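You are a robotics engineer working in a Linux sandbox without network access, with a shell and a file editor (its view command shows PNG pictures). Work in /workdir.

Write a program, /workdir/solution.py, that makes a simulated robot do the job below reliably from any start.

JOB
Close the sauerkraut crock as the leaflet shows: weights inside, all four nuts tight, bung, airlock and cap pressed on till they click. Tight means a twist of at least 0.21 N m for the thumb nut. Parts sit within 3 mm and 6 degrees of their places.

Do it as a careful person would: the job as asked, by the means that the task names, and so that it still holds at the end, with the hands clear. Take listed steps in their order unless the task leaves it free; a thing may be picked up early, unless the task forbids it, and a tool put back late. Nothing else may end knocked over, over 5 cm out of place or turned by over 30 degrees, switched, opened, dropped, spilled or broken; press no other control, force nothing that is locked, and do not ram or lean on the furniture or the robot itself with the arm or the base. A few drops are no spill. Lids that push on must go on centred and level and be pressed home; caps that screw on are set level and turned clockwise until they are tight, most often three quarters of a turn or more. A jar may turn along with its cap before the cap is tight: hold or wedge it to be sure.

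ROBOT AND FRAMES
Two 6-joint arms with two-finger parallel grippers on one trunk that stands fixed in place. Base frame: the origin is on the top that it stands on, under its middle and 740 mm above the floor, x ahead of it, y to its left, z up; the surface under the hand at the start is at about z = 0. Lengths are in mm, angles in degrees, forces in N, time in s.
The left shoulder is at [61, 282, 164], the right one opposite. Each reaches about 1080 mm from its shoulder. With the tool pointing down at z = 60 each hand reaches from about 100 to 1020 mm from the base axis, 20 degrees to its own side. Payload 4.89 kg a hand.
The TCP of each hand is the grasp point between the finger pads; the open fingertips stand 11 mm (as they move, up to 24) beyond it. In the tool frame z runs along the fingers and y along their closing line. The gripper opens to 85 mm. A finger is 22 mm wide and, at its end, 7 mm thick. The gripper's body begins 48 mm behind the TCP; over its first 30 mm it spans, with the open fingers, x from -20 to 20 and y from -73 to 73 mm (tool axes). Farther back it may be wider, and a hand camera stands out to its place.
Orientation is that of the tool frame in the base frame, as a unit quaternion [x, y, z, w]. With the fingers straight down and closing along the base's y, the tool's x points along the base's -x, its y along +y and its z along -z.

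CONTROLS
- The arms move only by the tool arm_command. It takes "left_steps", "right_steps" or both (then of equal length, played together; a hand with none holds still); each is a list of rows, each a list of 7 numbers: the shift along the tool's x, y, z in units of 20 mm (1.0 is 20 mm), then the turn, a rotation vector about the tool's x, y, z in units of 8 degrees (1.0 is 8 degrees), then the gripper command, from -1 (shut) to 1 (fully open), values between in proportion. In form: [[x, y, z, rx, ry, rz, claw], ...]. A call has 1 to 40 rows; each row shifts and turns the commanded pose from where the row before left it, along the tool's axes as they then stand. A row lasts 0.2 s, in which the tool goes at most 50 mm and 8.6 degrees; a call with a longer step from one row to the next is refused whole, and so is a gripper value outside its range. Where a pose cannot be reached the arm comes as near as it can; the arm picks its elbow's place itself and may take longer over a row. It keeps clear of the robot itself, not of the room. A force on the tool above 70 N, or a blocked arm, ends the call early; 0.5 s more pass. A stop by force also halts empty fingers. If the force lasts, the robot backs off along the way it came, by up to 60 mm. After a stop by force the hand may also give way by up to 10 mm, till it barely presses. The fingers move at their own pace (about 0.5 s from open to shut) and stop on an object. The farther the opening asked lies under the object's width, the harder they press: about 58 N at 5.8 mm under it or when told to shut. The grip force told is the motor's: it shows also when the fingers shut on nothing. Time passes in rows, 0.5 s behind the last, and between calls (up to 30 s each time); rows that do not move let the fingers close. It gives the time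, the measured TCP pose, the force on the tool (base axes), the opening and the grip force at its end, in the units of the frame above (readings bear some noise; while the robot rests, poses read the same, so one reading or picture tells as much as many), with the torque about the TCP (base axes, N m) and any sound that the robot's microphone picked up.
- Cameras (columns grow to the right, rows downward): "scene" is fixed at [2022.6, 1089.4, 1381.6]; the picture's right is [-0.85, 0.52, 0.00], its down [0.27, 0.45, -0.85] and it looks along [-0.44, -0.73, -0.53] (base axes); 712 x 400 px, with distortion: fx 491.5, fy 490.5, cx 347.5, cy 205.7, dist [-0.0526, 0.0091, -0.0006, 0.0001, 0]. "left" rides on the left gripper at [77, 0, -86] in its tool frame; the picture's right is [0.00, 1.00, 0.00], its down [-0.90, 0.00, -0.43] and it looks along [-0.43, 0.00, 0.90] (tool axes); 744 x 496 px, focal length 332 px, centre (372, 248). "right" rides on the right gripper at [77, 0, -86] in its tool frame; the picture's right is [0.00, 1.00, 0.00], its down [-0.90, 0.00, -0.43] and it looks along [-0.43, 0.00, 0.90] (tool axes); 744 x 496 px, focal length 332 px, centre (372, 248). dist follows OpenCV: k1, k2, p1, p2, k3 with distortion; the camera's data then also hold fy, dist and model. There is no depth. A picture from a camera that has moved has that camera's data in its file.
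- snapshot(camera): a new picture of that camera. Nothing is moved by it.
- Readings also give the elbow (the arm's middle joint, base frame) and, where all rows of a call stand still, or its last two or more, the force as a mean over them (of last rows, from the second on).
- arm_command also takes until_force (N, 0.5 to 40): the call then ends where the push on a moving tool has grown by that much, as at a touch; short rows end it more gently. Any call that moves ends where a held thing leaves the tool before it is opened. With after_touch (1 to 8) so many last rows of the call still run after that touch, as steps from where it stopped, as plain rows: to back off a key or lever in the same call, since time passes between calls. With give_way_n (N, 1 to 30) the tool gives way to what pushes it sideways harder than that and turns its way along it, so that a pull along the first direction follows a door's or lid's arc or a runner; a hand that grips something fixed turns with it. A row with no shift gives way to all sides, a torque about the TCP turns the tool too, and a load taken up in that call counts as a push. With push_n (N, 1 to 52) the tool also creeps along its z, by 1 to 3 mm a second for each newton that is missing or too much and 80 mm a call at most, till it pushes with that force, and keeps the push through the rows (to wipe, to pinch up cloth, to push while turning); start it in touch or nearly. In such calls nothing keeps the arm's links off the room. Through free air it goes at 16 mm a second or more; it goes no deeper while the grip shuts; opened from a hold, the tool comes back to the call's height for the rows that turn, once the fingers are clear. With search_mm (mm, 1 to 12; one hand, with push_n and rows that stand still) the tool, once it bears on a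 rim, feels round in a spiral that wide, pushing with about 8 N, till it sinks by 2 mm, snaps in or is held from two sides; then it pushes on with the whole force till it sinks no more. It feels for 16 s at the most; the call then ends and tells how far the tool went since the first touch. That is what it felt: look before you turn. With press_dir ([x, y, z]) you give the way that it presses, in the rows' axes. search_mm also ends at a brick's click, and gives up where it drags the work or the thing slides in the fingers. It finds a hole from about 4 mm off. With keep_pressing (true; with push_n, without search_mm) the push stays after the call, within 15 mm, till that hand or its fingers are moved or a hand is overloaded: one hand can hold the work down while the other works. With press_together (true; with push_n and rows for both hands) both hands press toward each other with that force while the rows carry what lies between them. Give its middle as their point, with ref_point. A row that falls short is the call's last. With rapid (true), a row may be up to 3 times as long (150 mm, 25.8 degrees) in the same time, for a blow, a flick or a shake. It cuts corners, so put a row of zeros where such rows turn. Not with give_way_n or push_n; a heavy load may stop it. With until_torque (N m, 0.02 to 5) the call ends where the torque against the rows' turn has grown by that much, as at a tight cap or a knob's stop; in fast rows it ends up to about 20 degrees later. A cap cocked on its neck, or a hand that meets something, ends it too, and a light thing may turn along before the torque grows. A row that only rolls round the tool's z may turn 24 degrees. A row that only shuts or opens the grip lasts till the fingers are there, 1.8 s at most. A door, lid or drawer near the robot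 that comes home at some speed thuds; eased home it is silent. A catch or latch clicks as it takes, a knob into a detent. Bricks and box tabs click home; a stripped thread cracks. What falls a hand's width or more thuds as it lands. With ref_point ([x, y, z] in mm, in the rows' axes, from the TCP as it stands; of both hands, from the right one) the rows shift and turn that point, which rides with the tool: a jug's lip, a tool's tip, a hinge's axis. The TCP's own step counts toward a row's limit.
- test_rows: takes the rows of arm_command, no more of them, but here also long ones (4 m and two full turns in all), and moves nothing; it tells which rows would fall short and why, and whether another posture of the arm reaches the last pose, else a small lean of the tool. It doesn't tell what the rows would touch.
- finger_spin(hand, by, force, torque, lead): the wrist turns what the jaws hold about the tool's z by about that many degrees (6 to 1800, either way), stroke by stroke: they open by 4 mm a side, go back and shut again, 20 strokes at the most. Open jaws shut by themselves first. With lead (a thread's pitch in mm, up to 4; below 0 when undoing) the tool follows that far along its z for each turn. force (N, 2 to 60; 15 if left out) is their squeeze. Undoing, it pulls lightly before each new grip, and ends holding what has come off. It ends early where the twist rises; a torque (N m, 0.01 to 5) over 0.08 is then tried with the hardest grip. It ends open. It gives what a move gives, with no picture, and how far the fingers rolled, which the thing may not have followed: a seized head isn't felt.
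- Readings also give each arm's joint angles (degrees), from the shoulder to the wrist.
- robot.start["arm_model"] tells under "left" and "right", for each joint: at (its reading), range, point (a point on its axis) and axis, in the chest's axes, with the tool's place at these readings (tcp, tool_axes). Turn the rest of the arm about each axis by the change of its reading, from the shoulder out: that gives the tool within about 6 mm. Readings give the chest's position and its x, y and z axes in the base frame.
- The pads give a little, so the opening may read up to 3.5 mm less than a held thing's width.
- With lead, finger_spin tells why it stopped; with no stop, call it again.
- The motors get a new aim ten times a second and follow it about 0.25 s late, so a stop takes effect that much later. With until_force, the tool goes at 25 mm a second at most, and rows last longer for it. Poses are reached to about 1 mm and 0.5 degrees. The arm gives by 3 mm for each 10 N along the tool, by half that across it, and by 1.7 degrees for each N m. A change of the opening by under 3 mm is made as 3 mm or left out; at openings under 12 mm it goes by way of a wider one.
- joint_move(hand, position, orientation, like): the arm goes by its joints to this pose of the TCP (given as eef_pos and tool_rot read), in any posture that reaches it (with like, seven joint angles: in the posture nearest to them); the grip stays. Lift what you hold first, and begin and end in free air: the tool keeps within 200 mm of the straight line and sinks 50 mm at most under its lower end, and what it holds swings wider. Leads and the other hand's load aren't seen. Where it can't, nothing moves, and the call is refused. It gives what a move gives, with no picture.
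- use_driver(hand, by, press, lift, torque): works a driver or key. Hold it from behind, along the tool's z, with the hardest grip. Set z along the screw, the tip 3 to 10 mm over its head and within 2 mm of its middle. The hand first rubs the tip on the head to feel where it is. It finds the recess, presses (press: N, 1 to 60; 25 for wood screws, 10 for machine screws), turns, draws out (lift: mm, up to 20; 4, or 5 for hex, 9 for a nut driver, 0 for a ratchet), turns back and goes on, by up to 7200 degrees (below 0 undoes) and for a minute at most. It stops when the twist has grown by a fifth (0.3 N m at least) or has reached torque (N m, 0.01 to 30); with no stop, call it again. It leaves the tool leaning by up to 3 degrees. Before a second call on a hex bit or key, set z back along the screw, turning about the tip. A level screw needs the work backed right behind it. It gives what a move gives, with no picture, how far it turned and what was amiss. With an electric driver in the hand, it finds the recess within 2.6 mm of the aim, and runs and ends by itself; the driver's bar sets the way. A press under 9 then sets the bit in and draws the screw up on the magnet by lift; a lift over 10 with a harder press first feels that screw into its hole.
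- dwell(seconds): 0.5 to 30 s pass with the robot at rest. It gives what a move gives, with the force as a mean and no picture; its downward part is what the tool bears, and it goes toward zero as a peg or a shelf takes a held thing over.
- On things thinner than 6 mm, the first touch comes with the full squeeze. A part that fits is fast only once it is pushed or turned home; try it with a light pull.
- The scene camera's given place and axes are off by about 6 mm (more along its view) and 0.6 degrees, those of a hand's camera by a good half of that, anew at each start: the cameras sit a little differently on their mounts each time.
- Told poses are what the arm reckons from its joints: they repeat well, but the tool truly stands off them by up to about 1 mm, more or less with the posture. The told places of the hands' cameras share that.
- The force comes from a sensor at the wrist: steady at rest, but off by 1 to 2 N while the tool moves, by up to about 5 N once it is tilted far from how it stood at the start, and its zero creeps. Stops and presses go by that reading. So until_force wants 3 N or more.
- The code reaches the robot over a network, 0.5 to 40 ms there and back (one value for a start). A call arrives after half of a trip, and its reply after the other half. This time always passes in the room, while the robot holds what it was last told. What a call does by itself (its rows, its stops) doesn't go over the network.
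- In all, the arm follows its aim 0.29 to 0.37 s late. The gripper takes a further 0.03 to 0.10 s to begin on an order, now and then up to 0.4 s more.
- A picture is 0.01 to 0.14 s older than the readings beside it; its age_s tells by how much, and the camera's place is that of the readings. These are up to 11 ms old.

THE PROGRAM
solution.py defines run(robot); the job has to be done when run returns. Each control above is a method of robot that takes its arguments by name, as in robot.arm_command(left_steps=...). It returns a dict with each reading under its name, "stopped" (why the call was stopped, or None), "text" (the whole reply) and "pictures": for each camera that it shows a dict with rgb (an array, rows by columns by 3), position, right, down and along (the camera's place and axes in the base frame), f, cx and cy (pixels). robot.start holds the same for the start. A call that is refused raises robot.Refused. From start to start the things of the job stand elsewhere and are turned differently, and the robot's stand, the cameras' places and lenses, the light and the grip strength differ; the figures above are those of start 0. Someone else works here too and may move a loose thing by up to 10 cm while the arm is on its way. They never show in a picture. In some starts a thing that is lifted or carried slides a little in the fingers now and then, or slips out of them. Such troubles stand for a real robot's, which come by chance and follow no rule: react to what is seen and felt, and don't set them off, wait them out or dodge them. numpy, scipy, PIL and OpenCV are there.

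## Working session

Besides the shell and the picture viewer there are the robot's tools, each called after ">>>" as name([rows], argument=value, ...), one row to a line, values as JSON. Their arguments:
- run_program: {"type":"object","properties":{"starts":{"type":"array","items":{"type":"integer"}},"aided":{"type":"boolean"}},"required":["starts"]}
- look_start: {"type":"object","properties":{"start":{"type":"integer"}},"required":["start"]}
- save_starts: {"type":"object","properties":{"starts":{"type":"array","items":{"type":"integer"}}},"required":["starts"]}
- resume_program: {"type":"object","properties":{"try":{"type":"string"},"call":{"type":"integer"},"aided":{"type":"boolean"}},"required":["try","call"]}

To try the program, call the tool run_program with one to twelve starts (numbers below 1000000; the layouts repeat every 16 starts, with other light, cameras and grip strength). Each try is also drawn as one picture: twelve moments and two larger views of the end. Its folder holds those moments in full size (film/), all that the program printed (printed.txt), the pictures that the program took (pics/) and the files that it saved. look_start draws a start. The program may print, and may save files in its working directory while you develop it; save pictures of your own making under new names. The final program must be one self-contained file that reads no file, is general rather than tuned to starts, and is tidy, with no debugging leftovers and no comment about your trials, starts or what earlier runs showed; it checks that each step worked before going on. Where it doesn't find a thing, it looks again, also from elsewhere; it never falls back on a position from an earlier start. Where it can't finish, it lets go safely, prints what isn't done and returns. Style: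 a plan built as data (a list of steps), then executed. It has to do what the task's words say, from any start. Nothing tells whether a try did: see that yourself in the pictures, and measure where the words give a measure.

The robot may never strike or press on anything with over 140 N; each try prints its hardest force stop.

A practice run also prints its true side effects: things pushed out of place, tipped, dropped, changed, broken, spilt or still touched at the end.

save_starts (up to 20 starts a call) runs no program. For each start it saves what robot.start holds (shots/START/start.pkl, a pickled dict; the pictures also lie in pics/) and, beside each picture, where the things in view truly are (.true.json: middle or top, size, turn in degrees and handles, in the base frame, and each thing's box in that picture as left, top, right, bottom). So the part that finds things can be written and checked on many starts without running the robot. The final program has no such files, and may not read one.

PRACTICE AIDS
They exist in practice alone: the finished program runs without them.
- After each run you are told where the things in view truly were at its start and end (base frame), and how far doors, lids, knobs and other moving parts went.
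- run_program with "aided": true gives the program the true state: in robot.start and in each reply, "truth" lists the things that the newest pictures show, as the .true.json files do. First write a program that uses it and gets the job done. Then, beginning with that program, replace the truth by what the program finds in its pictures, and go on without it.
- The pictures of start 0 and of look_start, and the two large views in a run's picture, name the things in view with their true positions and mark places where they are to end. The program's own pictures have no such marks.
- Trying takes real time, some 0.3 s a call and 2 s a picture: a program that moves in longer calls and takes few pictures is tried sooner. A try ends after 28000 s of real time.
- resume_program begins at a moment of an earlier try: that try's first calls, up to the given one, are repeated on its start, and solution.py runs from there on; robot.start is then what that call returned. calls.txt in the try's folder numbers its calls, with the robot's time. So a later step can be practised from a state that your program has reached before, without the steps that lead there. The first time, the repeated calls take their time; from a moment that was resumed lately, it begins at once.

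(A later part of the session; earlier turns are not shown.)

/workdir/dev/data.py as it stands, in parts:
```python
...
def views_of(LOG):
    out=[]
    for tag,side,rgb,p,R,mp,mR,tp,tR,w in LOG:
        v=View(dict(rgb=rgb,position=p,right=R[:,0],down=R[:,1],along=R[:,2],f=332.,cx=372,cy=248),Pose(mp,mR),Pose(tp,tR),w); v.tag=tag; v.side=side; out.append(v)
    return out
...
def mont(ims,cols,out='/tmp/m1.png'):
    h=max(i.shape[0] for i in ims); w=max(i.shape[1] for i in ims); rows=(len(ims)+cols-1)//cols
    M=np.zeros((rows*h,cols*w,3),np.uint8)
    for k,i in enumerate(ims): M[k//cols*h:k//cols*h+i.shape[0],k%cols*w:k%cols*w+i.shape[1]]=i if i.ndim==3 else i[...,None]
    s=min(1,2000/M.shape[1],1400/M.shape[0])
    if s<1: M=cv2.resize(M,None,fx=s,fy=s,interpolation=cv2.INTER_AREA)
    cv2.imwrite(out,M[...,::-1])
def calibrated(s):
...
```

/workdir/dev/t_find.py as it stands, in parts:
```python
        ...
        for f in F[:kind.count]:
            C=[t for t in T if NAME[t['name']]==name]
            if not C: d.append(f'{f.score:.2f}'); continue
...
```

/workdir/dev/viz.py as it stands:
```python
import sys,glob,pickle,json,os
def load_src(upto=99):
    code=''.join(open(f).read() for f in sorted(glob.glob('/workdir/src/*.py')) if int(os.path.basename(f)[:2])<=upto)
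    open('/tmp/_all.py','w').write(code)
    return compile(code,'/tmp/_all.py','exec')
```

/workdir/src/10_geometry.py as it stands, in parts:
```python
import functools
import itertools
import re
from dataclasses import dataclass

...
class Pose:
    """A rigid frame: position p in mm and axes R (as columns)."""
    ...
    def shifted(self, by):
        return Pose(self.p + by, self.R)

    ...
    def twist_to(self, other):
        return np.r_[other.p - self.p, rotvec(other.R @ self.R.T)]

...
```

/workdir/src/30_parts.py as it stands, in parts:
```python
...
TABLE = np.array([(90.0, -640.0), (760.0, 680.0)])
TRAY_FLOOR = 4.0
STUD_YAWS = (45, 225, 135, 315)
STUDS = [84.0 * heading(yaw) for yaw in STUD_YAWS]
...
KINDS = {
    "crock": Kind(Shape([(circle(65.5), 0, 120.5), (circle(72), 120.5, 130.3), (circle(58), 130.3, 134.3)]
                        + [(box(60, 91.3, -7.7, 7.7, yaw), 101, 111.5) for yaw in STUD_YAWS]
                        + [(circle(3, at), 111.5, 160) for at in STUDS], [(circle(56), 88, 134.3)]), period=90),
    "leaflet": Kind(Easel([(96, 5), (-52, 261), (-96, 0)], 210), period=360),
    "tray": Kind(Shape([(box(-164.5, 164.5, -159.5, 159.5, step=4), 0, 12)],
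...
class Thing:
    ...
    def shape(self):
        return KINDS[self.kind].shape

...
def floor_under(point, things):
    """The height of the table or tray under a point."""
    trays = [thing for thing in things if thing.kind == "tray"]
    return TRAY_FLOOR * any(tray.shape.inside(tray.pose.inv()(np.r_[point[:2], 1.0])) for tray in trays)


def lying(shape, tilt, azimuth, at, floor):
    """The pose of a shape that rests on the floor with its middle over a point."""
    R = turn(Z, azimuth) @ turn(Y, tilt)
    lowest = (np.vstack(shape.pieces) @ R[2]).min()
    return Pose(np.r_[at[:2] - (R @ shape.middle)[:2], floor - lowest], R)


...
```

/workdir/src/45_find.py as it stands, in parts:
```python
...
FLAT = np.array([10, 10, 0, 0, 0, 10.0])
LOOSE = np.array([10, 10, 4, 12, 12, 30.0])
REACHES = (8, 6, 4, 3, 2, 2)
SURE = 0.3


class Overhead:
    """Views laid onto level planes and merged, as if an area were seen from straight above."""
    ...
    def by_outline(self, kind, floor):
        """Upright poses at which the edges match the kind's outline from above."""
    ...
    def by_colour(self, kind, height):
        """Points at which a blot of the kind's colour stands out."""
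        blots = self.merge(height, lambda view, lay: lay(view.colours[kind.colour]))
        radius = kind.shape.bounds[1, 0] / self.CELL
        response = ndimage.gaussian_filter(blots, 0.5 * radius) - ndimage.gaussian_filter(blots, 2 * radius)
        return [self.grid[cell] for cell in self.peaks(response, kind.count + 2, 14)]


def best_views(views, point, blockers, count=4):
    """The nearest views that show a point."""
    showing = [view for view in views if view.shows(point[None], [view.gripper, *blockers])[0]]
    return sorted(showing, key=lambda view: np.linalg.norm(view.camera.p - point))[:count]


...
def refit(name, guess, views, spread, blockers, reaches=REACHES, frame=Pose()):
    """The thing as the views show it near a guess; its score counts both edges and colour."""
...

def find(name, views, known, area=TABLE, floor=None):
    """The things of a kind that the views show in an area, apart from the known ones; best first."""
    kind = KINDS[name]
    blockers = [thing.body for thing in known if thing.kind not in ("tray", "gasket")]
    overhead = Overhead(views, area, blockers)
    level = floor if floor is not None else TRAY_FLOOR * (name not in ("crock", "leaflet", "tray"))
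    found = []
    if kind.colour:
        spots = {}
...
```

View /workdir/start0/pics/000_scene.png

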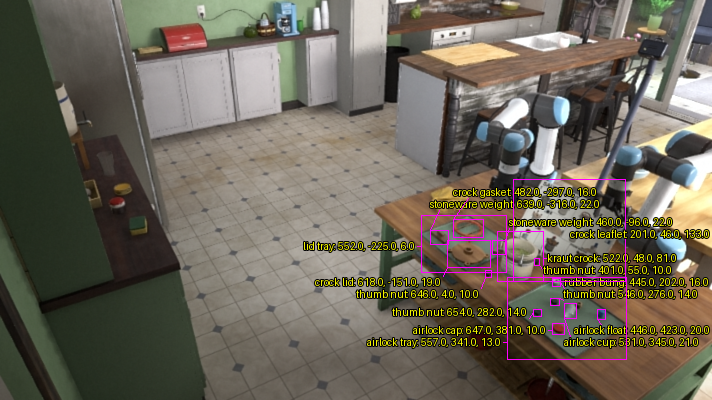

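```bash
cd /workdir; export OMP_NUM_THREADS=1; cat > /tmp/a.py <<'E'
import os; os.environ['UPTO']='45'
exec(open('/workdir/dev/data.py').read())
V,T=calibrated(int(sys.argv[1]))
print([(v.tag,v.side) for v in V])
for t in T: print(t)
mont([v.rgb for v in V],4)
E
python3 /tmp/a.py 5
```

```text
[('leaflet', 'left'), ('survey', 'left'), ('leaflet', 'right'), ('survey', 'right'), ('cal', 'left'), ('cal', 'left'), ('cal', 'left'), ('near', 'left'), ('near', 'left'), ('cal', 'right'), ('cal', 'right'), ('cal', 'right')]
{'name': 'kraut crock', 'centre': [439.0, 87.0, 81.0], 'size': [144.0, 144.0, 161.0], 'yaw': 2.0, 'tilt': 0, 'foot_top_z': [0.0, 161.0]}
{'name': 'stoneware weight', 'centre': [457.0, -96.0, 22.0], 'size': [106.0, 51.0, 36.0], 'yaw': 90.0, 'tilt': 0, 'foot_top_z': [4.0, 40.0]}
{'name': 'stoneware weight', 'centre': [646.0, -282.0, 22.0], 'size': [106.0, 51.0, 36.0], 'yaw': 90.0, 'tilt': 0, 'foot_top_z': [4.0, 40.0]}
{'name': 'crock gasket', 'centre': [489.0, -263.0, 16.0], 'size': [142.0, 142.0, 7.0], 'yaw': 90.0, 'tilt': 0, 'foot_top_z': [12.0, 19.0]}
{'name': 'crock lid', 'centre': [624.0, -117.0, 19.0], 'size': [148.0, 148.0, 30.0], 'yaw': 90.0, 'tilt': 0, 'foot_top_z': [4.0, 34.0]}
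{'name': 'airlock float', 'centre': [418.0, 454.0, 20.0], 'size': [22.0, 22.0, 31.0], 'yaw': 117.0, 'tilt': 0, 'foot_top_z': [4.0, 35.0]}
{'name': 'thumb nut', 'centre': [641.0, 173.0, 10.0], 'size': [30.0, 30.0, 20.0], 'yaw': 115.0, 'tilt': 0, 'foot_top_z': [0.0, 20.0]}
{'name': 'thumb nut', 'centre': [510.0, 235.0, 14.0], 'size': [30.0, 30.0, 20.0], 'yaw': 117.0, 'tilt': 0, 'foot_top_z': [4.0, 24.0]}
{'name': 'thumb nut', 'centre': [493.0, 292.0, 14.0], 'size': [30.0, 30.0, 20.0], 'yaw': -167.0, 'tilt': 0, 'foot_top_z': [4.0, 24.0]}
{'name': 'thumb nut', 'centre': [422.0, 335.0, 14.0], 'size': [30.0, 30.0, 20.0], 'yaw': -24.0, 'tilt': 0, 'foot_top_z': [4.0, 24.0]}
{'name': 'rubber bung', 'centre': [366.0, 399.0, 14.0], 'size': [32.0, 32.0, 23.0], 'yaw': 92.0, 'tilt': 68, 'foot_top_z': [-9.0, 36.0]}
{'name': 'airlock cup', 'centre': [567.0, 453.0, 21.0], 'size': [34.0, 34.0, 75.0], 'yaw': -49.0, 'tilt': 90, 'foot_top_z': [4.0, 38.0]}
{'name': 'airlock cap', 'centre': [649.0, 417.0, 10.0], 'size': [41.0, 41.0, 12.0], 'yaw': 88.0, 'tilt': 0, 'foot_top_z': [4.0, 16.0]}
{'name': 'airlock tray', 'centre': [557.0, 380.0, 13.0], 'size': [330.0, 320.0, 26.0], 'yaw': 88.0, 'tilt': 0, 'foot_top_z': [0.0, 26.0]}
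{'name': 'lid tray', 'centre': [559.0, -192.0, 6.0], 'size': [330.0, 320.0, 12.0], 'yaw': 90.0, 'tilt': 0, 'foot_top_z': [0.0, 12.0]}
{'name': 'crock leaflet', 'centre': [182.0, 44.0, 133.0], 'size': [420.0, 193.0, 265.0], 'yaw': 90.0, 'tilt': 0, 'foot_top_z': [0.0, 265.0]}
```

View /tmp/m1.png

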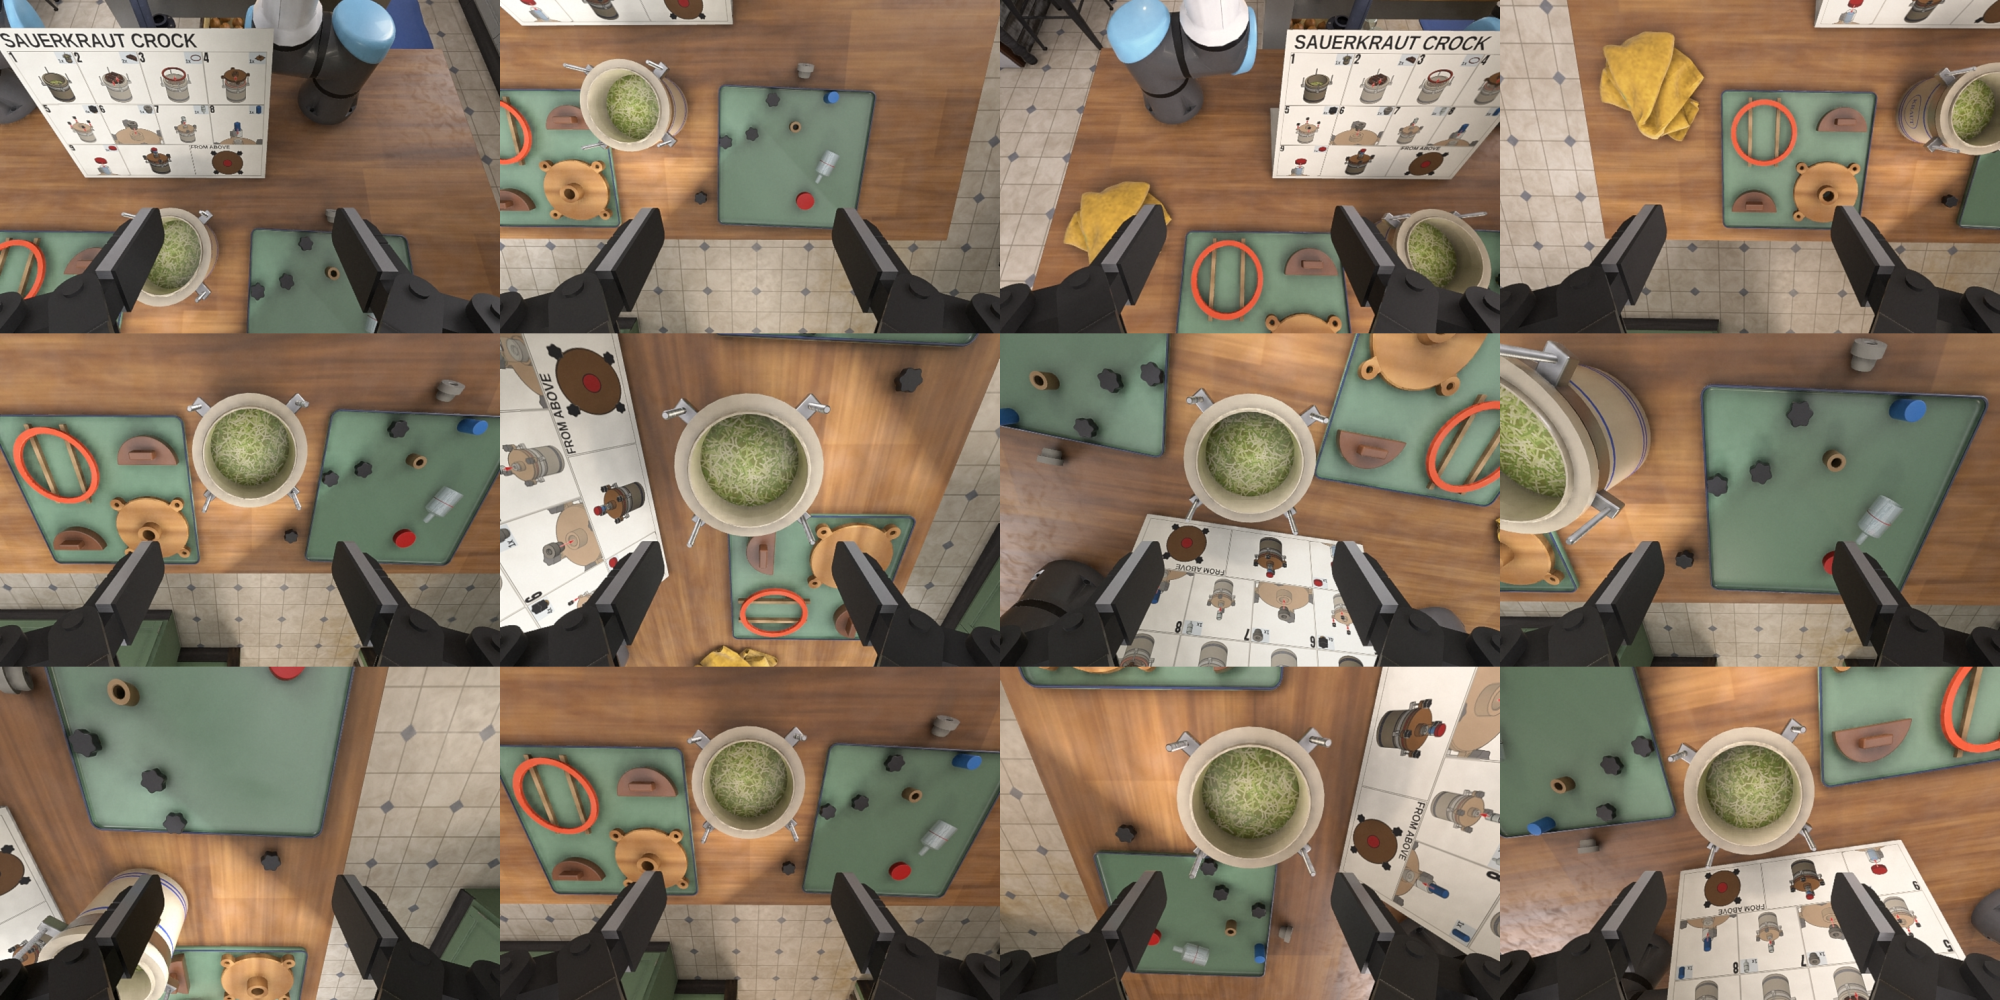

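```bash
cd /workdir; cat dev/exp2.py; cat runs/009_start0/printed.txt | cut -c1-220 | tail -40; ls runs/009_start0 runs/009_start0/pics; cat > /tmp/a.py <<'E'
import os; os.environ['UPTO']='45'
exec(open('/workdir/dev/data.py').read())
L=pickle.load(open('/workdir/runs/009_start0/log.pkl','rb')); V=views_of(L)
print([v.tag for v in V])
mont([v.rgb for v in V[6:]],4)
E
python3 /tmp/a.py
```

```text
MOUNT={'left':[2.51,-3.22,9.01,0.32,0.09,0.25],'right':[0.33,-0.13,-2.59,-0.14,0.36,-0.11]}
def arms(robot):
    st=robot.start
    s0=pickle.load(open('/workdir/shots/0/start.pkl','rb')) if False else None
    print(list(st.keys()), list(st['pictures']))
    A={}
    for s in ('left','right'):
        if s not in st['pictures']: st['pictures'][s]=robot.snapshot(camera=s)['pictures'][s]
        A[s]=Arm(robot,s); A[s].mount=Pose().nudged(np.array(MOUNT[s]))
    return A
def run(robot):
    A=arms(robot); a=A['left']; A['right'].claw=0.4
    travel(A['right'],tool((420,-300,400),0))
    crock=upright(522,48,0,89)
    hold=tool((0,0,9+finger_reach(27)),0)
    guess=upright(546,276,4,0)
    travel(a,(guess@hold).shifted(60*Z),260)
    v=look(a,'nut pre')
    part,sc=max((fit(SHAPES['nut'],upright(*guess.p,y),[v],FLAT,(8,6,4,3,2,2)) for y in (-20,0,20)),key=lambda r:r[1]); print(part.p,part.yaw,sc)
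    a.grip(38); a.glide((part@hold).shifted(20*Z)); a.glide(part@hold,10,until_force=6); note(a,'down')
    a.grip(0); note(a,'shut'); a.glide(a.pose.shifted(40*Z),15); note(a,'lifted')
    stud=crock(studs()[0]); print(stud)
    travel(a,(upright(*stud[:2],180,0)@hold),260)
    v=look(a,'nut hover')
    held,sc=fit(SHAPES['nut'],v.tool@hold.inv(),[v],HAND,(6,4,3,2,2),frame=v.tool); print('in hand',hold.inv().twist_to(v.tool.inv()@held),sc)
    lid,sc=fit(SHAPES['lid'],crock@upright(0,0,137),[v],FLAT,(6,4,3,2,2),[(SHAPES['nut'],held)]); print('lid',lid.p,lid.yaw,sc)
    stud=lid(studs()[0]); print(stud)
    a.glide(upright(*stud[:2],165,0)@hold,10); look(a,'nut low')
    a.glide(upright(*stud[:2],145,0)@hold,4,until_force=5); note(a,'touch'); print('foot',(a.measured@hold.inv()).p)
    look(a,'touch')
    r=a.take_in(robot.arm_command(left_steps=[[0,0,0,0,0,0,-1]]*3,push_n=8,search_mm=3)); note(a,'search'); print('foot',(a.measured@hold.inv()).p)
    look(a,'search')
    for i in range(2):
        r=a.take_in(robot.finger_spin(hand='left',by=720,lead=1.0,torque=0.3)); note(a,'spin'); print('foot',(a.measured@hold.inv()).p,a.measured.yaw,a.q)
        look(a,'spin'); print(truth(robot,'nut'))
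weight [ 667.1  -314.95    4.  ] 89.40032156154473 0.5599537386489842
down: t=40.8 p=[ 643.4 -314.1   49.6] w=30.0 gf=0.1 F=[0.2 0.  0.4] T=[0.0, 0.04, 0.0]
shut: t=41.8 p=[ 643.3 -314.1   49.5] w=13.9 gf=57.8 F=[-0.4  0.2  0.7] T=[-0.09, -0.08, -0.02]
lifted: t=43.0 p=[ 643.2 -314.1   89. ] w=13.9 gf=57.6 F=[-0.1  0.5 -2.5] T=[-0.07, -0.01, -0.01]
in hand [ 0.94  0.06  1.06  0.06 -0.05 -0.16] 0.6769367801380931
crock [521.94  49.14   0.  ] 88.490919608385 0.711952709362561
placed: t=52.0 p=[499.2  50.6 133.5] w=13.9 gf=57.3 F=[-0.1  0.3 -2.1] T=[-0.05, 0.0, 0.02] stopped in row 11 (right hand): the force on the tool changed by as much as was asked; the commanded pose now lies on the row's 
gap [ 0.11 -0.19 -0.96]
open: t=53.0 p=[499.2  50.7 133.6] w=30.0 gf=0.0 F=[-0.1  0.5  0.2] T=[-0.08, -0.01, 0.01]
[{'name': 'stoneware weight', 'centre': [460.0, -96.0, 22.0], 'size': [106.0, 51.0, 36.0], 'yaw': 26.0, 'tilt': 0, 'foot_top_z': [4.0, 40.0]}, {'name': 'stoneware weight', 'centre': [495.0, 49.0, 106.0], 'size': [106.0, 
weight [ 472.35 -120.42    4.  ] 25.46857021511537 0.7156210809463006
down: t=61.1 p=[ 462.9 -100.3   49.5] w=30.0 gf=0.0 F=[0.2 0.4 1.1] T=[-0.05, 0.03, 0.03]
shut: t=62.1 p=[ 462.8 -100.3   49.7] w=13.9 gf=57.5 F=[0.9 0.4 1.5] T=[-0.06, 0.07, 0.0]
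lifted: t=63.3 p=[462.5 -99.7  89. ] w=13.9 gf=57.9 F=[-0.3  0.4 -2.2] T=[-0.06, -0.05, -0.01]
in hand [ 0.73 -0.28 -0.05  0.08 -0.27 -0.24] 0.6766892374920734
crock [521.28  49.1    0.  ] 88.51215995030944 0.610793044809699
placed: t=73.2 p=[543.9  47.  133.9] w=13.9 gf=57.6 F=[ 0.1  0.1 -0.9] T=[-0.03, 0.01, 0.0] stopped in row 11 (right hand): the force on the tool changed by as much as was asked; the commanded pose now lies on the row's 
gap [-0.56 -0.46  0.54]
open: t=74.2 p=[543.9  47.  133.9] w=30.0 gf=0.1 F=[ 0.3 -0.1  0.9] T=[0.0, 0.04, 0.01]
[{'name': 'stoneware weight', 'centre': [549.0, 48.0, 106.0], 'size': [106.0, 51.0, 36.0], 'yaw': -91.0, 'tilt': 0, 'foot_top_z': [88.0, 124.0]}, {'name': 'stoneware weight', 'centre': [495.0, 49.0, 106.0], 'size': [106.
gasket [ 482.34 -296.39   12.  ] -2.1567408683067337 0.7499237875723629
down: t=83.3 p=[ 481.9 -230.3   38.4] w=19.9 gf=0.0 F=[0.  0.4 0.7] T=[-0.07, 0.0, 0.01]
shut: t=84.3 p=[ 482.  -230.3   38.4] w=11.3 gf=57.3 F=[0.2 1.1 0.8] T=[-0.12, 0.05, 0.0]
lifted: t=85.5 p=[ 482.2 -230.7   77.9] w=11.3 gf=56.8 F=[-0.1  0.5 -0.4] T=[-0.04, -0.01, -0.01]
in hand [-0.55  0.39 -0.54  0.96  0.14 -0.01] 0.6834096073160764
crock [521.84  48.98   0.  ] 88.4969793796393 0.550909788763327
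placed: t=92.6 p=[521.4 114.4 158.6] w=11.3 gf=57.8 F=[-0.1  0.5  1.1] T=[-0.02, 0.0, 0.01] stopped in row 6 (right hand): the force on the tool changed by as much as was asked; the commanded pose now lies on the row's l
gap [-0.41  0.24  2.14]
open: t=93.6 p=[521.4 114.4 158.6] w=19.9 gf=0.1 F=[0.1 0.3 0.4] T=[-0.06, 0.01, 0.01]
[{'name': 'crock gasket', 'centre': [522.0, 49.0, 134.0], 'size': [142.0, 142.0, 7.0], 'yaw': 90.0, 'tilt': 0, 'foot_top_z': [130.0, 137.0]}]
lid [ 617.91 -149.88    4.  ] -0.542792956361373 0.7143008494603187
down: t=102.0 p=[ 617.7 -150.7   40.5] w=60.0 gf=0.0 F=[0.8 0.6 0.6] T=[-0.09, 0.13, 0.01]
shut: t=103.5 p=[ 617.7 -150.8   40.7] w=42.0 gf=57.6 F=[-0.9  0.3  0.8] T=[0.14, -0.15, 0.08]
lifted: t=104.8 p=[ 617.6 -150.5   81. ] w=42.0 gf=57.1 F=[ 0.2  0.4 -1.8] T=[-0.07, 0.04, -0.01]
in hand [-0.07  0.1  -0.38 -0.27  0.56 -0.27] 0.5586458392406645
crock [522.08  49.56  -0.  ] 88.85270973068877 0.6328362628730348
placed: t=110.9 p=[521.7  48.9 174.5] w=42.0 gf=57.2 F=[ 0.1  0.  -1.6] T=[-0.02, 0.02, 0.02] stopped in row 5 (right hand): the force on the tool changed by as much as was asked; the commanded pose now lies on the row's
gap [ 0.05 -0.75  0.49]
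open: t=111.9 p=[521.8  48.9 174.5] w=60.0 gf=0.0 F=[0.1 0.2 0.4] T=[-0.04, 0.02, 0.01]
[{'name': 'crock lid', 'centre': [522.0, 48.0, 152.0], 'size': [148.0, 148.0, 30.0], 'yaw': 89.0, 'tilt': 0, 'foot_top_z': [137.0, 167.0]}]
runs/009_start0:
calls.txt
film
film.png
log.pkl
pics
printed.txt
solution.py

runs/009_start0/pics:
000_left.json
000_left.png
000_right.json
000_right.png
000_scene.json
000_scene.png
005_left.json
005_left.png
007_left.json
007_left.png
010_left.json
010_left.png
014_right.json
014_right.png
016_right.json
016_right.png
019_right.json
019_right.png
023_right.json
023_right.png
031_right.json
031_right.png
033_right.json
033_right.png
038_right.json
038_right.png
039_scene.json
039_scene.png
041_right.json
041_right.png
050_right.json
050_right.png
052_right.json
052_right.png
057_right.json
057_right.png
058_scene.json
058_scene.png
060_right.json
060_right.png
069_right.json
069_right.png
071_right.json
071_right.png
076_right.json
076_right.png
077_scene.json
077_scene.png
079_right.json
079_right.png
088_right.json
088_right.png
090_right.json
090_right.png
095_right.json
095_right.png
096_scene.json
096_scene.png
['cal', 'cal', 'cal', 'cal', 'cal', 'cal', 'weight pre', 'weight hover', 'weight low', 'weight after', 'weight pre', 'weight hover', 'weight low', 'weight after', 'gasket pre', 'gasket hover', 'gasket low', 'gasket after', 'lid pre', 'lid hover', 'lid low', 'lid after']
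```

View /tmp/m1.png

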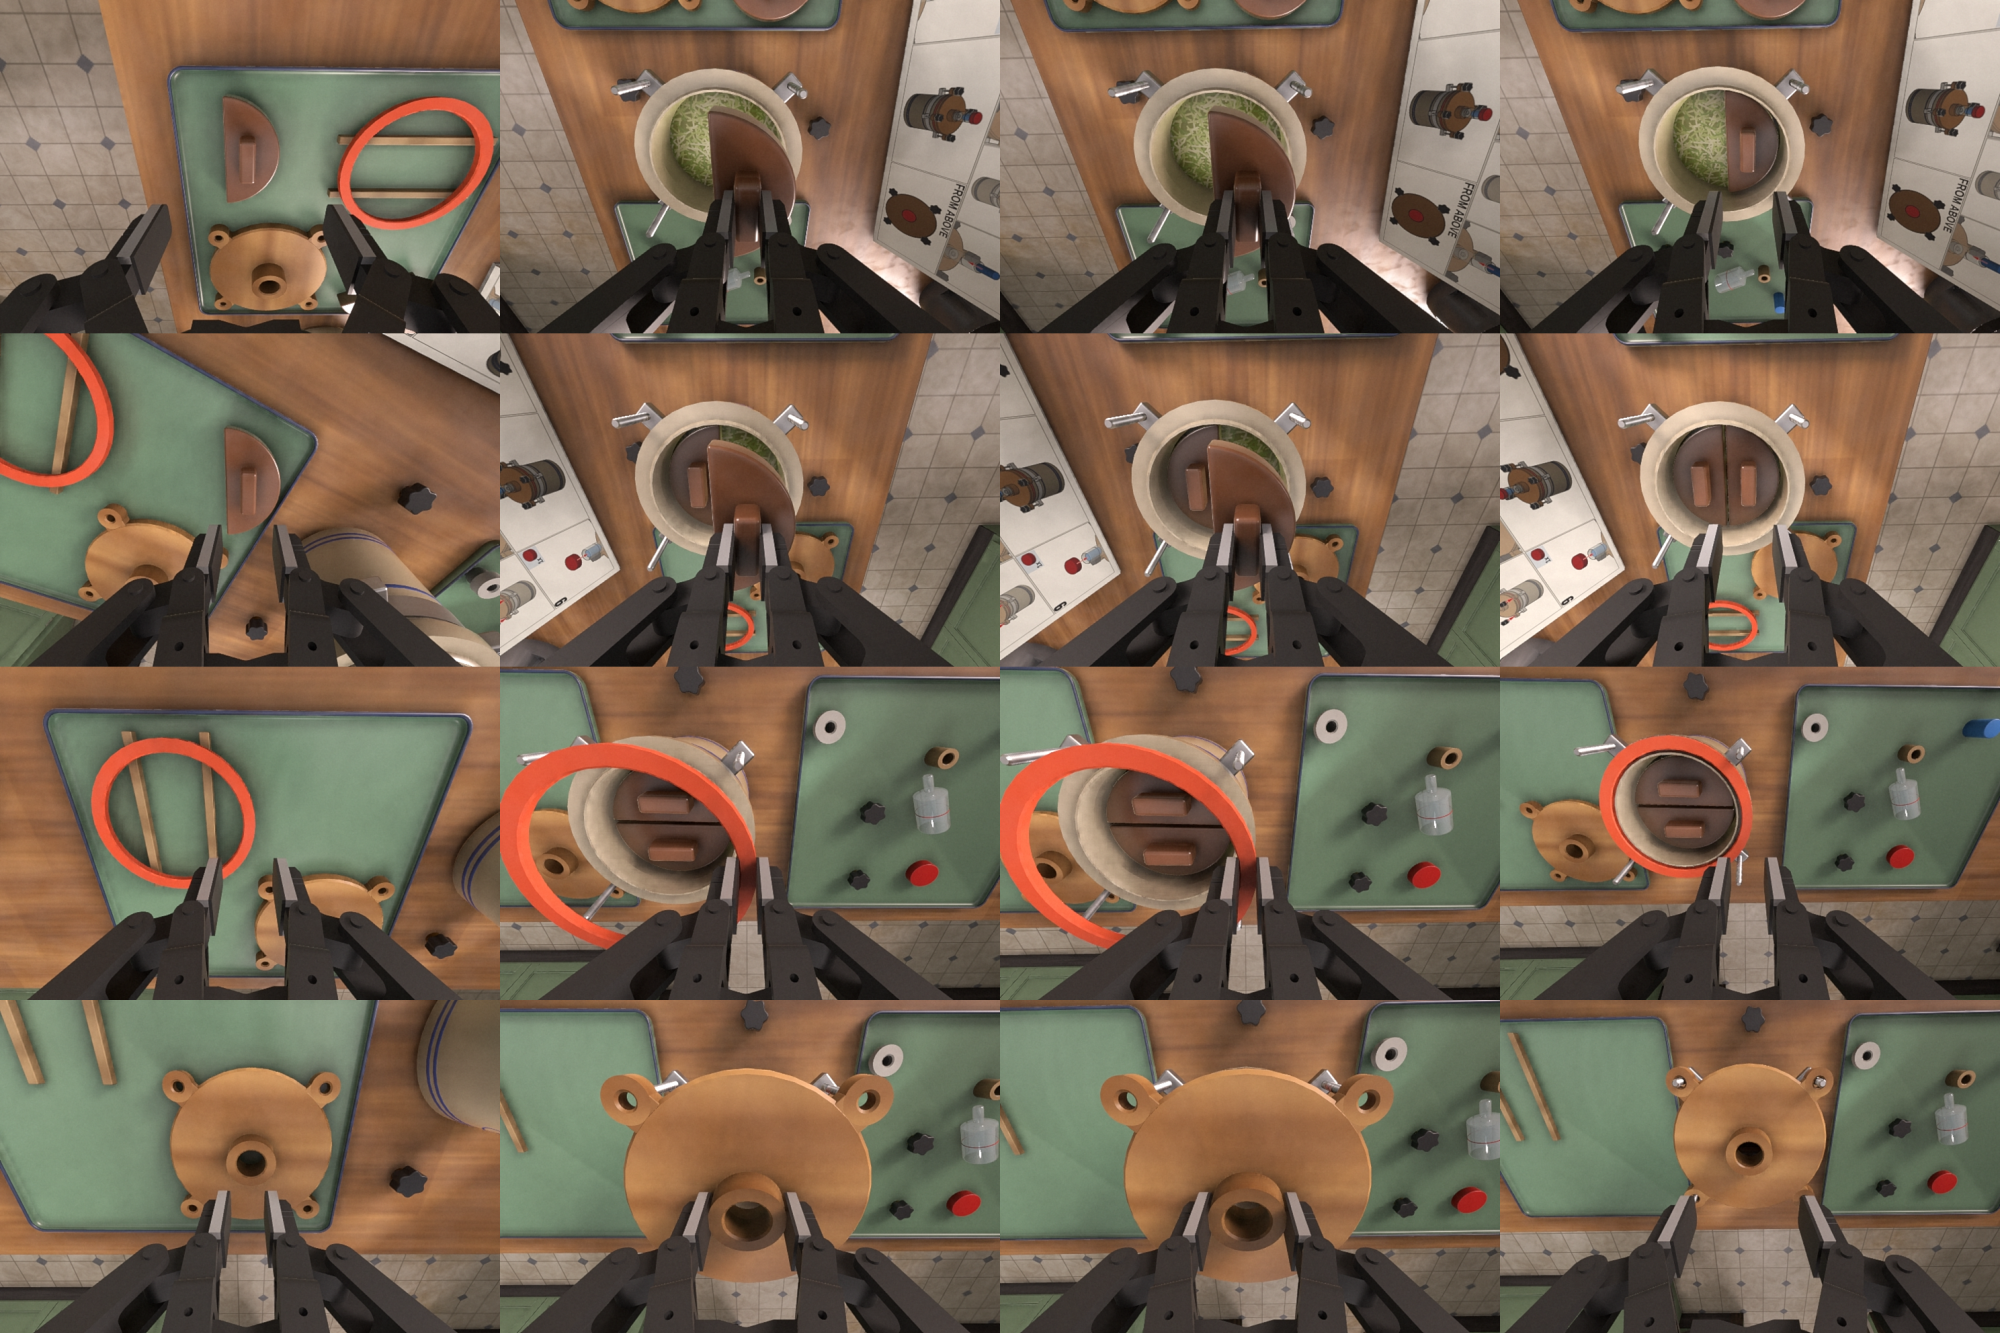

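```bash
cd /workdir; export OMP_NUM_THREADS=1; python3 - <<'E'
s=open('src/45_find.py').read()
s=s.replace("ndimage.gaussian_filter(blots, 0.5 * radius) - ndimage.gaussian_filter(blots, 2 * radius)","ndimage.gaussian_filter(blots, 0.5 * radius) - 1.7 * ndimage.gaussian_filter(blots, 2.5 * radius)")
i=s.index("def find(")
s=s[:i]+'''def settle(name, guesses, views, blockers):
    """The best of several resting poses, fitted; it leaves its resting tilt and height only where that shows clearly."""
    rough = sorted((refit(name, guess, views, FLAT, blockers, (7, 5, 3)) for guess in guesses), key=score_of)
    flat = max((refit(name, thing.pose, views, FLAT, blockers) for thing in rough[-3:]), key=score_of)
    free = refit(name, flat.pose, views, LOOSE, blockers) if KINDS[name].grip else flat
    return free if free.score > flat.score + 0.1 else flat


def find(name, views, known, area=TABLE, floor=None):
    """The things of a kind that the views show in an area, apart from the known ones; best first."""
    kind = KINDS[name]
    blockers = [thing.body for thing in known if thing.kind not in ("tray", "gasket")]
    overhead = Overhead(views, area, blockers)
    level = floor if floor is not None else TRAY_FLOOR * (name not in ("crock", "leaflet", "tray"))
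    found = []
    if kind.colour:
        heights = {tilt: lying(kind.shape, tilt, 0, Z, level)(kind.shape.middle)[2] for tilt in kind.rests}
        for _, tilts in itertools.groupby(kind.rests, lambda tilt: round((heights[tilt] - heights[0]) / 25)):
            tilts = list(tilts)
            for spot in overhead.by_colour(kind, heights[tilts[0]]):
                ground = floor_under(spot, known) if floor is None else floor
                found.append([lying(kind.shape, tilt, azimuth, spot, ground) for tilt in tilts
                              for azimuth in (range(0, 360, 30) if tilt % 180 else range(0, kind.period or 1, 20))])
    else:
        for guess in overhead.by_outline(kind, level):
            ground = floor_under(guess.p, known) if floor is None and level else level
            found.append([guess.shifted((ground - level + lift) * Z) for lift in ((0, SLATS) if name == "gasket" else (0,))])
    kept = []
    found = [(guesses, best_views(views, guesses[0](kind.shape.middle), blockers * bool(kind.colour))) for guesses in found]
    for thing in sorted((settle(name, guesses, near, blockers) for guesses, near in found if near), key=score_of, reverse=True):
        if all(np.linalg.norm(thing.middle - other.middle) > 24 for other in kept):
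            kept.append(thing)
    return kept


'''
s=s.replace('''SURE = 0.3
''','''SURE = 0.3
score_of = operator.attrgetter("score")
''')
open('src/45_find.py','w').write(s)
s=open('src/10_geometry.py').read().replace("import itertools\n","import itertools\nimport operator\n"); open('src/10_geometry.py','w').write(s)
s=open('src/30_parts.py').read().replace("TRAY_FLOOR = 4.0\n","TRAY_FLOOR, SLATS = 4.0, 8.0\n"); open('src/30_parts.py','w').write(s)
s=open('dev/t_find.py').read().replace("NAME[t['name']]","NAME.get(t['name'])"); open('dev/t_find.py','w').write(s)
E
(python3 dev/t_find.py 0 1 2 3 4 5 6 7 > /tmp/f0.txt 2>&1 &  python3 dev/t_find.py 8 9 10 11 12 13 14 15 > /tmp/f1.txt 2>&1; wait); cat /tmp/f0.txt /tmp/f1.txt
```

```text
0 crock 0.60 (0.18) 2s | leaflet 0.58 (0.33) 3s | tray 0.52 0.47 (0.30) 2s | stand 0.78 (0.37) 0s | weight 0.68 0.63 (0.32) 1s | gasket 0.73 (0.22) 1s | lid 0.64 (0.22) 2s | cap 0.78 (0.22) 2s | float 0.76 0s | nut 0.79 0.77 0.74 0.73 (0.23) 5s | cup 0.47 (0.31) 3s | bung 0.78 (0.25) 2s
1 crock 0.62 (0.24) 2s | leaflet 0.51 !![ 3.1 -0.9  0. ] yaw-0 tilt0/0 (0.35) 2s | tray 0.51 0.50 (0.33) 2s | stand 0.60 (0.38) 0s | weight 0.68 0.60 (0.44) 2s | gasket 0.72 (0.21) 1s | lid 0.68 (0.29) 2s | cap 0.75 (0.24) 2s | float 0.79 1s | nut 0.81 0.80 0.74 0.57 (0.20) 6s | cup 0.70 (0.31) 2s | bung 0.77 (0.35) 2s
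2 crock 0.56 (0.20) 2s | leaflet 0.52 (0.46) 3s | tray 0.48 0.45 (0.26) 2s | stand 0.58 (0.37) 0s | weight 0.70 0.63 (0.33) 2s | gasket 0.73 (0.25) 2s | lid 0.67 (0.25) 2s | cap 0.63 !![ 3.5  0.  -0.3] yaw0 tilt0/0 (0.17) 2s | float 0.57 1s | nut 0.75 0.74 !![ 2.8  0.4 -5.5] yaw0 tilt4/0 0.63 0.62 (0.33) 5s | cup 0.33 !![ 298.2 -892.9   -4. ] yaw0 tilt90/90 (0.27) 2s | bung 0.53 (0.22) 2s
3 crock 0.54 (0.18) 2s | leaflet 0.55 !![-6.1 11.2  0. ] yaw1 tilt0/0 (0.48) 3s | tray 0.43 0.42 (0.29) 2s | stand 0.64 (0.37) 0s | weight 0.51 0.46 (0.41) 1s | gasket 0.59 (0.22) 1s | lid 0.59 (0.21) 2s | cap 0.69 (0.22) 2s | float 0.65 1s | nut 0.65 0.62 0.57 0.56 (0.29) 5s | cup 0.57 !![17.5 14.6 -0. ] yaw0 tilt90/90 (0.33) 3s | bung 0.61 (0.30) 2s
4 crock 0.58 (0.17) 2s | leaflet 0.62 (0.31) 3s | tray 0.47 0.32 !![31.9 -1.7  0. ] yaw-0 tilt0/0 (0.31) 2s | stand 0.58 (0.37) 0s | weight 0.69 0.59 (0.28) 1s | gasket 0.70 (0.19) 1s | lid 0.68 (0.21) 2s | cap 0.75 !![ 2.2  1.9 -4.2] yaw0 tilt0/0 (0.32) 2s | float 0.83 1s | nut 0.81 !![ 1.8  1.2 -4.3] yaw0 tilt0/0 0.73 !![ 0.4  0.7 -4.2] yaw0 tilt0/0 0.65 0.55 !![-0.3  1.8 -5.2] yaw0 tilt0/3 (0.52) 5s | cup 0.44 !![ 216.1 -863.6   -4. ] yaw0 tilt90/90 (0.27) 2s | bung 0.67 !![ 0.   1.4 -4.5] yaw0 tilt0/0 (0.37) 2s
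5 crock 0.65 (0.20) 2s | leaflet 0.65 !![-10.1   1.6   0. ] yaw0 tilt0/0 (0.44) 2s | tray 0.57 0.51 (0.39) 2s | stand 0.74 (0.45) 0s | weight 0.71 0.59 (0.32) 1s | gasket 0.71 (0.28) 1s | lid 0.78 (0.24) 2s | cap 0.84 (0.22) 2s | float 0.77 1s | nut 0.78 0.74 0.73 0.69 (0.17) 5s | cup 0.51 !![-3.5 -1.8 -0. ] yaw0 tilt90/90 (0.29) 2s | bung 0.64 (0.35) 2s
6 crock 0.55 (0.15) 2s | leaflet 0.44 !![ 33.5 557.7   0. ] yaw91 tilt0/0 (0.38) 3s | tray 0.47 !![-4.9  0.9  0. ] yaw-0 tilt0/0 0.41 (0.30) 2s | stand 0.69 (0.36) 0s | weight 0.60 0.57 (0.31) 1s | gasket 0.71 (0.19) 1s | lid 0.63 (0.20) 2s | cap 0.76 (0.26) 1s | float 0.63 0s | nut 0.80 0.75 0.72 0.63 (0.58) 5s | cup 0.45 !![-20.8  14.3  -0. ] yaw0 tilt90/90 (0.42) 2s | bung 0.70 (0.41) 1s
7 crock 0.61 (0.25) 2s | leaflet 0.41 !![ 0.6 11.4  0. ] yaw-0 tilt0/0 (0.27) 2s | tray 0.49 0.45 !![0.1 4.5 0. ] yaw0 tilt0/0 (0.28) 2s | stand 0.61 (0.35) 0s | weight 0.50 0.39 (0.37) 1s | gasket 0.58 (0.18) 1s | lid 0.56 (0.21) 2s | cap 0.58 (0.17) 2s | float 0.67 1s | nut 0.66 0.64 0.62 0.59 (0.20) 6s | cup 0.25 !![ 14.6 -15.5  -0. ] yaw0 tilt90/90 (0.19) 2s | bung 0.38 !![-3.8  4.6  2.5] yaw0 tilt68/0 (0.17) 1s
8 crock 0.64 (0.16) 2s | leaflet 0.52 !![-6.8  0.2  0. ] yaw-1 tilt0/0 (0.38) 3s | tray 0.54 !![-0.7 -3.3  0. ] yaw-1 tilt0/0 0.40 (0.30) 2s | stand 0.69 (0.38) 0s | weight 0.73 !![-1.2 -3.9 -0.5] yaw-1 tilt0/0 0.62 (0.41) 1s | gasket 0.65 (0.24) 1s | lid 0.69 (0.25) 2s | cap 0.68 !![ 0.4 -3.2 -0.3] yaw0 tilt0/0 (0.24) 2s | float 0.73 1s | nut 0.80 0.77 0.75 0.70 (0.38) 5s | cup 0.53 !![ 297.6 -920.    -4. ] yaw0 tilt90/90 (0.49) 3s | bung 0.75 (0.42) 2s
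9 crock 0.67 (0.20) 2s | leaflet 0.63 (0.39) 3s | tray 0.53 0.52 (0.32) 2s | stand 0.82 (0.52) 0s | weight 0.63 0.53 (0.37) 1s | gasket 0.73 (0.24) 1s | lid 0.78 (0.23) 2s | cap 0.83 (0.33) 2s | float 0.81 1s | nut 0.71 0.68 0.65 0.58 (0.31) 5s | cup 0.62 !![-16.9  19.1  -0. ] yaw0 tilt90/90 (0.30) 2s | bung 0.78 (0.24) 2s
10 crock 0.63 (0.18) 2s | leaflet 0.46 (0.45) 3s | tray 0.54 0.51 (0.31) 2s | stand 0.71 (0.36) 0s | weight 0.64 0.62 (0.38) 1s | gasket 0.78 (0.24) 1s | lid 0.64 (0.23) 2s | cap 0.62 (0.22) 2s | float 0.75 1s | nut 0.67 0.67 0.62 0.61 (0.50) 5s | cup 0.35 !![-11.5 -20.9  -0. ] yaw0 tilt90/90 (0.32) 3s | bung 0.70 (0.48) 2s
11 crock 0.69 (0.25) 2s | leaflet 0.73 !![-8.1  2.5  0. ] yaw0 tilt0/0 (0.48) 3s | tray 0.52 0.52 (0.33) 2s | stand 0.81 (0.41) 0s | weight 0.74 0.73 (0.35) 1s | gasket 0.83 (0.23) 1s | lid 0.73 (0.24) 2s | cap 0.89 !![-0.5  3.1 -4. ] yaw0 tilt1/0 (0.26) 2s | float 0.87 1s | nut 0.82 0.80 0.80 0.77 (0.39) 5s | cup 0.52 !![21.4 -8.6 -0. ] yaw0 tilt90/90 (0.33) 2s | bung 0.77 (0.47) 2s
12 crock 0.66 (0.24) 2s | leaflet 0.47 !![190.2  -9.5   0. ] yaw-179 tilt0/0 (0.47) 3s | tray 0.59 0.52 (0.32) 2s | stand 0.72 (0.38) 0s | weight 0.64 0.61 (0.35) 1s | gasket 0.80 (0.20) 1s | lid 0.70 (0.26) 2s | cap 0.84 !![ 0.7  4.1 -4.8] yaw0 tilt1/0 (0.18) 2s | float 0.72 1s | nut 0.80 !![ 0.9  2.2 -4.3] yaw0 tilt5/0 0.71 0.54 0.35 !![117.7 291.2  -1.8] yaw0 tilt43/0 (0.18) 6s | cup 0.60 (0.55) 3s | bung 0.35 !![-127.8 -373.1    2.5] yaw0 tilt68/0 (0.26) 3s
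13 crock 0.73 (0.22) 2s | leaflet 0.51 !![-6.3  0.7  0. ] yaw1 tilt0/0 (0.40) 3s | tray 0.60 0.53 !![-2.8  4.   0. ] yaw1 tilt0/0 (0.38) 2s | stand 0.68 (0.46) 1s | weight 0.68 0.65 (0.40) 1s | gasket 0.69 (0.23) 1s | lid 0.57 (0.25) 2s | cap 0.70 (0.22) 2s | float 0.63 1s | nut 0.88 !![ 0.8 -0.  -3.3] yaw0 tilt2/0 0.75 0.73 0.64 (0.31) 5s | cup 0.53 !![-0.9  6.1 -3.9] yaw0 tilt92/90 (0.35) 3s | bung 0.41 !![-7.  11.5  2.5] yaw0 tilt68/0 (0.39) 1s
14 crock 0.70 (0.20) 1s | leaflet 0.55 (0.48) 3s | tray 0.53 0.52 (0.27) 2s | stand 0.78 (0.35) 0s | weight 0.66 0.62 (0.51) 1s | gasket 0.81 (0.24) 1s | lid 0.70 (0.25) 2s | cap 0.83 (0.27) 2s | float 0.77 0s | nut 0.79 0.78 0.74 0.45 !![-194.1  295.9    0.8] yaw0 tilt90/0 (0.34) 3s | cup 0.49 !![  3.3 -24.7  -0. ] yaw0 tilt90/90 (0.43) 2s | bung 0.70 (0.31) 1s
15 crock 0.67 (0.14) 2s | leaflet 0.54 (0.31) 2s | tray 0.54 0.45 (0.33) 2s | stand 0.66 (0.38) 0s | weight 0.71 0.53 (0.37) 2s | gasket 0.79 (0.20) 1s | lid 0.70 (0.23) 2s | cap 0.64 (0.25) 2s | float 0.70 1s | nut 0.84 !![ 1.1 -2.2 -4.1] yaw0 tilt1/0 0.78 0.68 0.66 (0.35) 4s | cup 0.39 !![-22.   5.  -0.] yaw0 tilt90/90 (0.21) 3s | bung 0.69 (0.22) 2s
```

```bash
cd /workdir; for s in 16 17 18 19 20 23; do python3 -c "
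import json,glob
for c in ('left','right'):
    d=json.load(open(glob.glob('runs/015_start$s/pics/000_%s.json'%c)[0])); print($s,c,{k:v for k,v in d.items() if k not in ('position','right','down','along')})"; done; cat > /tmp/a.py <<'E'
import os; os.environ['UPTO']='45'
exec(open('/workdir/dev/data.py').read())
for s in range(16):
    V,T=calibrated(s)
    print(s,[Pose().twist_to([v for v in V if v.side==sd][0].mount) for sd in ('left','right')])
E
python3 /tmp/a.py
```

```text
16 left {'f': 332.0, 'cx': 372.0, 'cy': 248.0, 'age_s': 0.103}
16 right {'f': 332.0, 'cx': 372.0, 'cy': 248.0, 'age_s': 0.08}
17 left {'f': 332.0, 'cx': 372.0, 'cy': 248.0, 'age_s': 0.028}
17 right {'f': 332.0, 'cx': 372.0, 'cy': 248.0, 'age_s': 0.043}
18 left {'f': 332.0, 'cx': 372.0, 'cy': 248.0, 'age_s': 0.039}
18 right {'f': 332.0, 'cx': 372.0, 'cy': 248.0, 'age_s': 0.042}
19 left {'f': 332.0, 'cx': 372.0, 'cy': 248.0, 'age_s': 0.018}
19 right {'f': 332.0, 'cx': 372.0, 'cy': 248.0, 'age_s': 0.033}
20 left {'f': 332.0, 'cx': 372.0, 'cy': 248.0, 'age_s': 0.045}
20 right {'f': 332.0, 'cx': 372.0, 'cy': 248.0, 'age_s': 0.022}
23 left {'f': 332.0, 'cx': 372.0, 'cy': 248.0, 'age_s': 0.114}
23 right {'f': 332.0, 'cx': 372.0, 'cy': 248.0, 'age_s': 0.111}
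0 [array([-0.3, -0.4, -4. ,  0.3, -0.2,  0.1]), array([-0.1,  0.1, -2.1, -0. , -0.2, -0.2])]
1 [array([-0.4,  1.1,  4.5, -0. ,  0.2, -0.2]), array([ 4. ,  1. ,  7.8, -0.3, -0.1, -0.7])]
2 [array([ 2.9,  3.2,  3.7, -0.2,  0.2,  0.1]), array([ 5.7,  1.8, -0.4,  0.2, -0.2,  0. ])]
3 [array([-0.2, -0.7,  2.6,  0.4, -0. ,  0.2]), array([ 2.7, -3.9, -3.2, -0.2,  0.1, -0. ])]
4 [array([ 2.2,  3.8,  0.3, -0.3, -0.5,  0.2]), array([-1.2,  0.6, -2. ,  0.4, -0.1, -0.3])]
5 [array([ 1.4, -0.2, 10.9, -0.2, -0.3, -0.1]), array([-0.6,  2.3,  6.8,  0. ,  0.2, -0.5])]
6 [array([2.3, 0.8, 7.5, 0.8, 0.4, 0.2]), array([ 0.4,  1.1, -5.8, -0.4,  0.1, -0. ])]
7 [array([-3.1, -0.2, -1.7,  0.3, -0.5,  0.4]), array([ 0.8, -3.7,  0.3, -0.1,  0.6, -0.1])]
8 [array([-0. , -0.6, -2.5,  0.2,  0. ,  0.4]), array([ 0.3,  1.5, -0.6,  0.5, -0.3,  0.2])]
9 [array([ 0.2,  0.6, -4.8,  0.5, -0.1,  0. ]), array([ -3.6,   2.1, -12.8,   0. ,   0.1,   0. ])]
10 [array([ 1. ,  3.9,  4.5, -0.2,  0. ,  0.2]), array([-4.3, -0.6, -3. ,  0. , -0.3, -0.1])]
11 [array([ 1.1,  1.2, -5.9, -0.1,  0.5, -0.4]), array([-0.1, -1.5, -2.2,  0.3,  0.4,  0.4])]
12 [array([-3.5, -0. , -1.8,  0.1, -0.1, -0.4]), array([ 3.8,  2.4, -5.6,  0.2, -0.1,  0. ])]
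13 [array([-1.3,  1.5,  1.8,  0.2, -0.4,  0. ]), array([ 1.5, -1. , -6.7,  0. , -0.2,  0.1])]
14 [array([ 3. , -1.6,  4.8,  0.2, -0.4,  0.2]), array([-0.6, -1.5,  0.6, -0.3,  0.1,  0.1])]
15 [array([2.5, 2.3, 3.6, 0.2, 0.1, 0. ]), array([ 1.7,  2. , -5.3, -0.1, -0.1,  0.1])]
```

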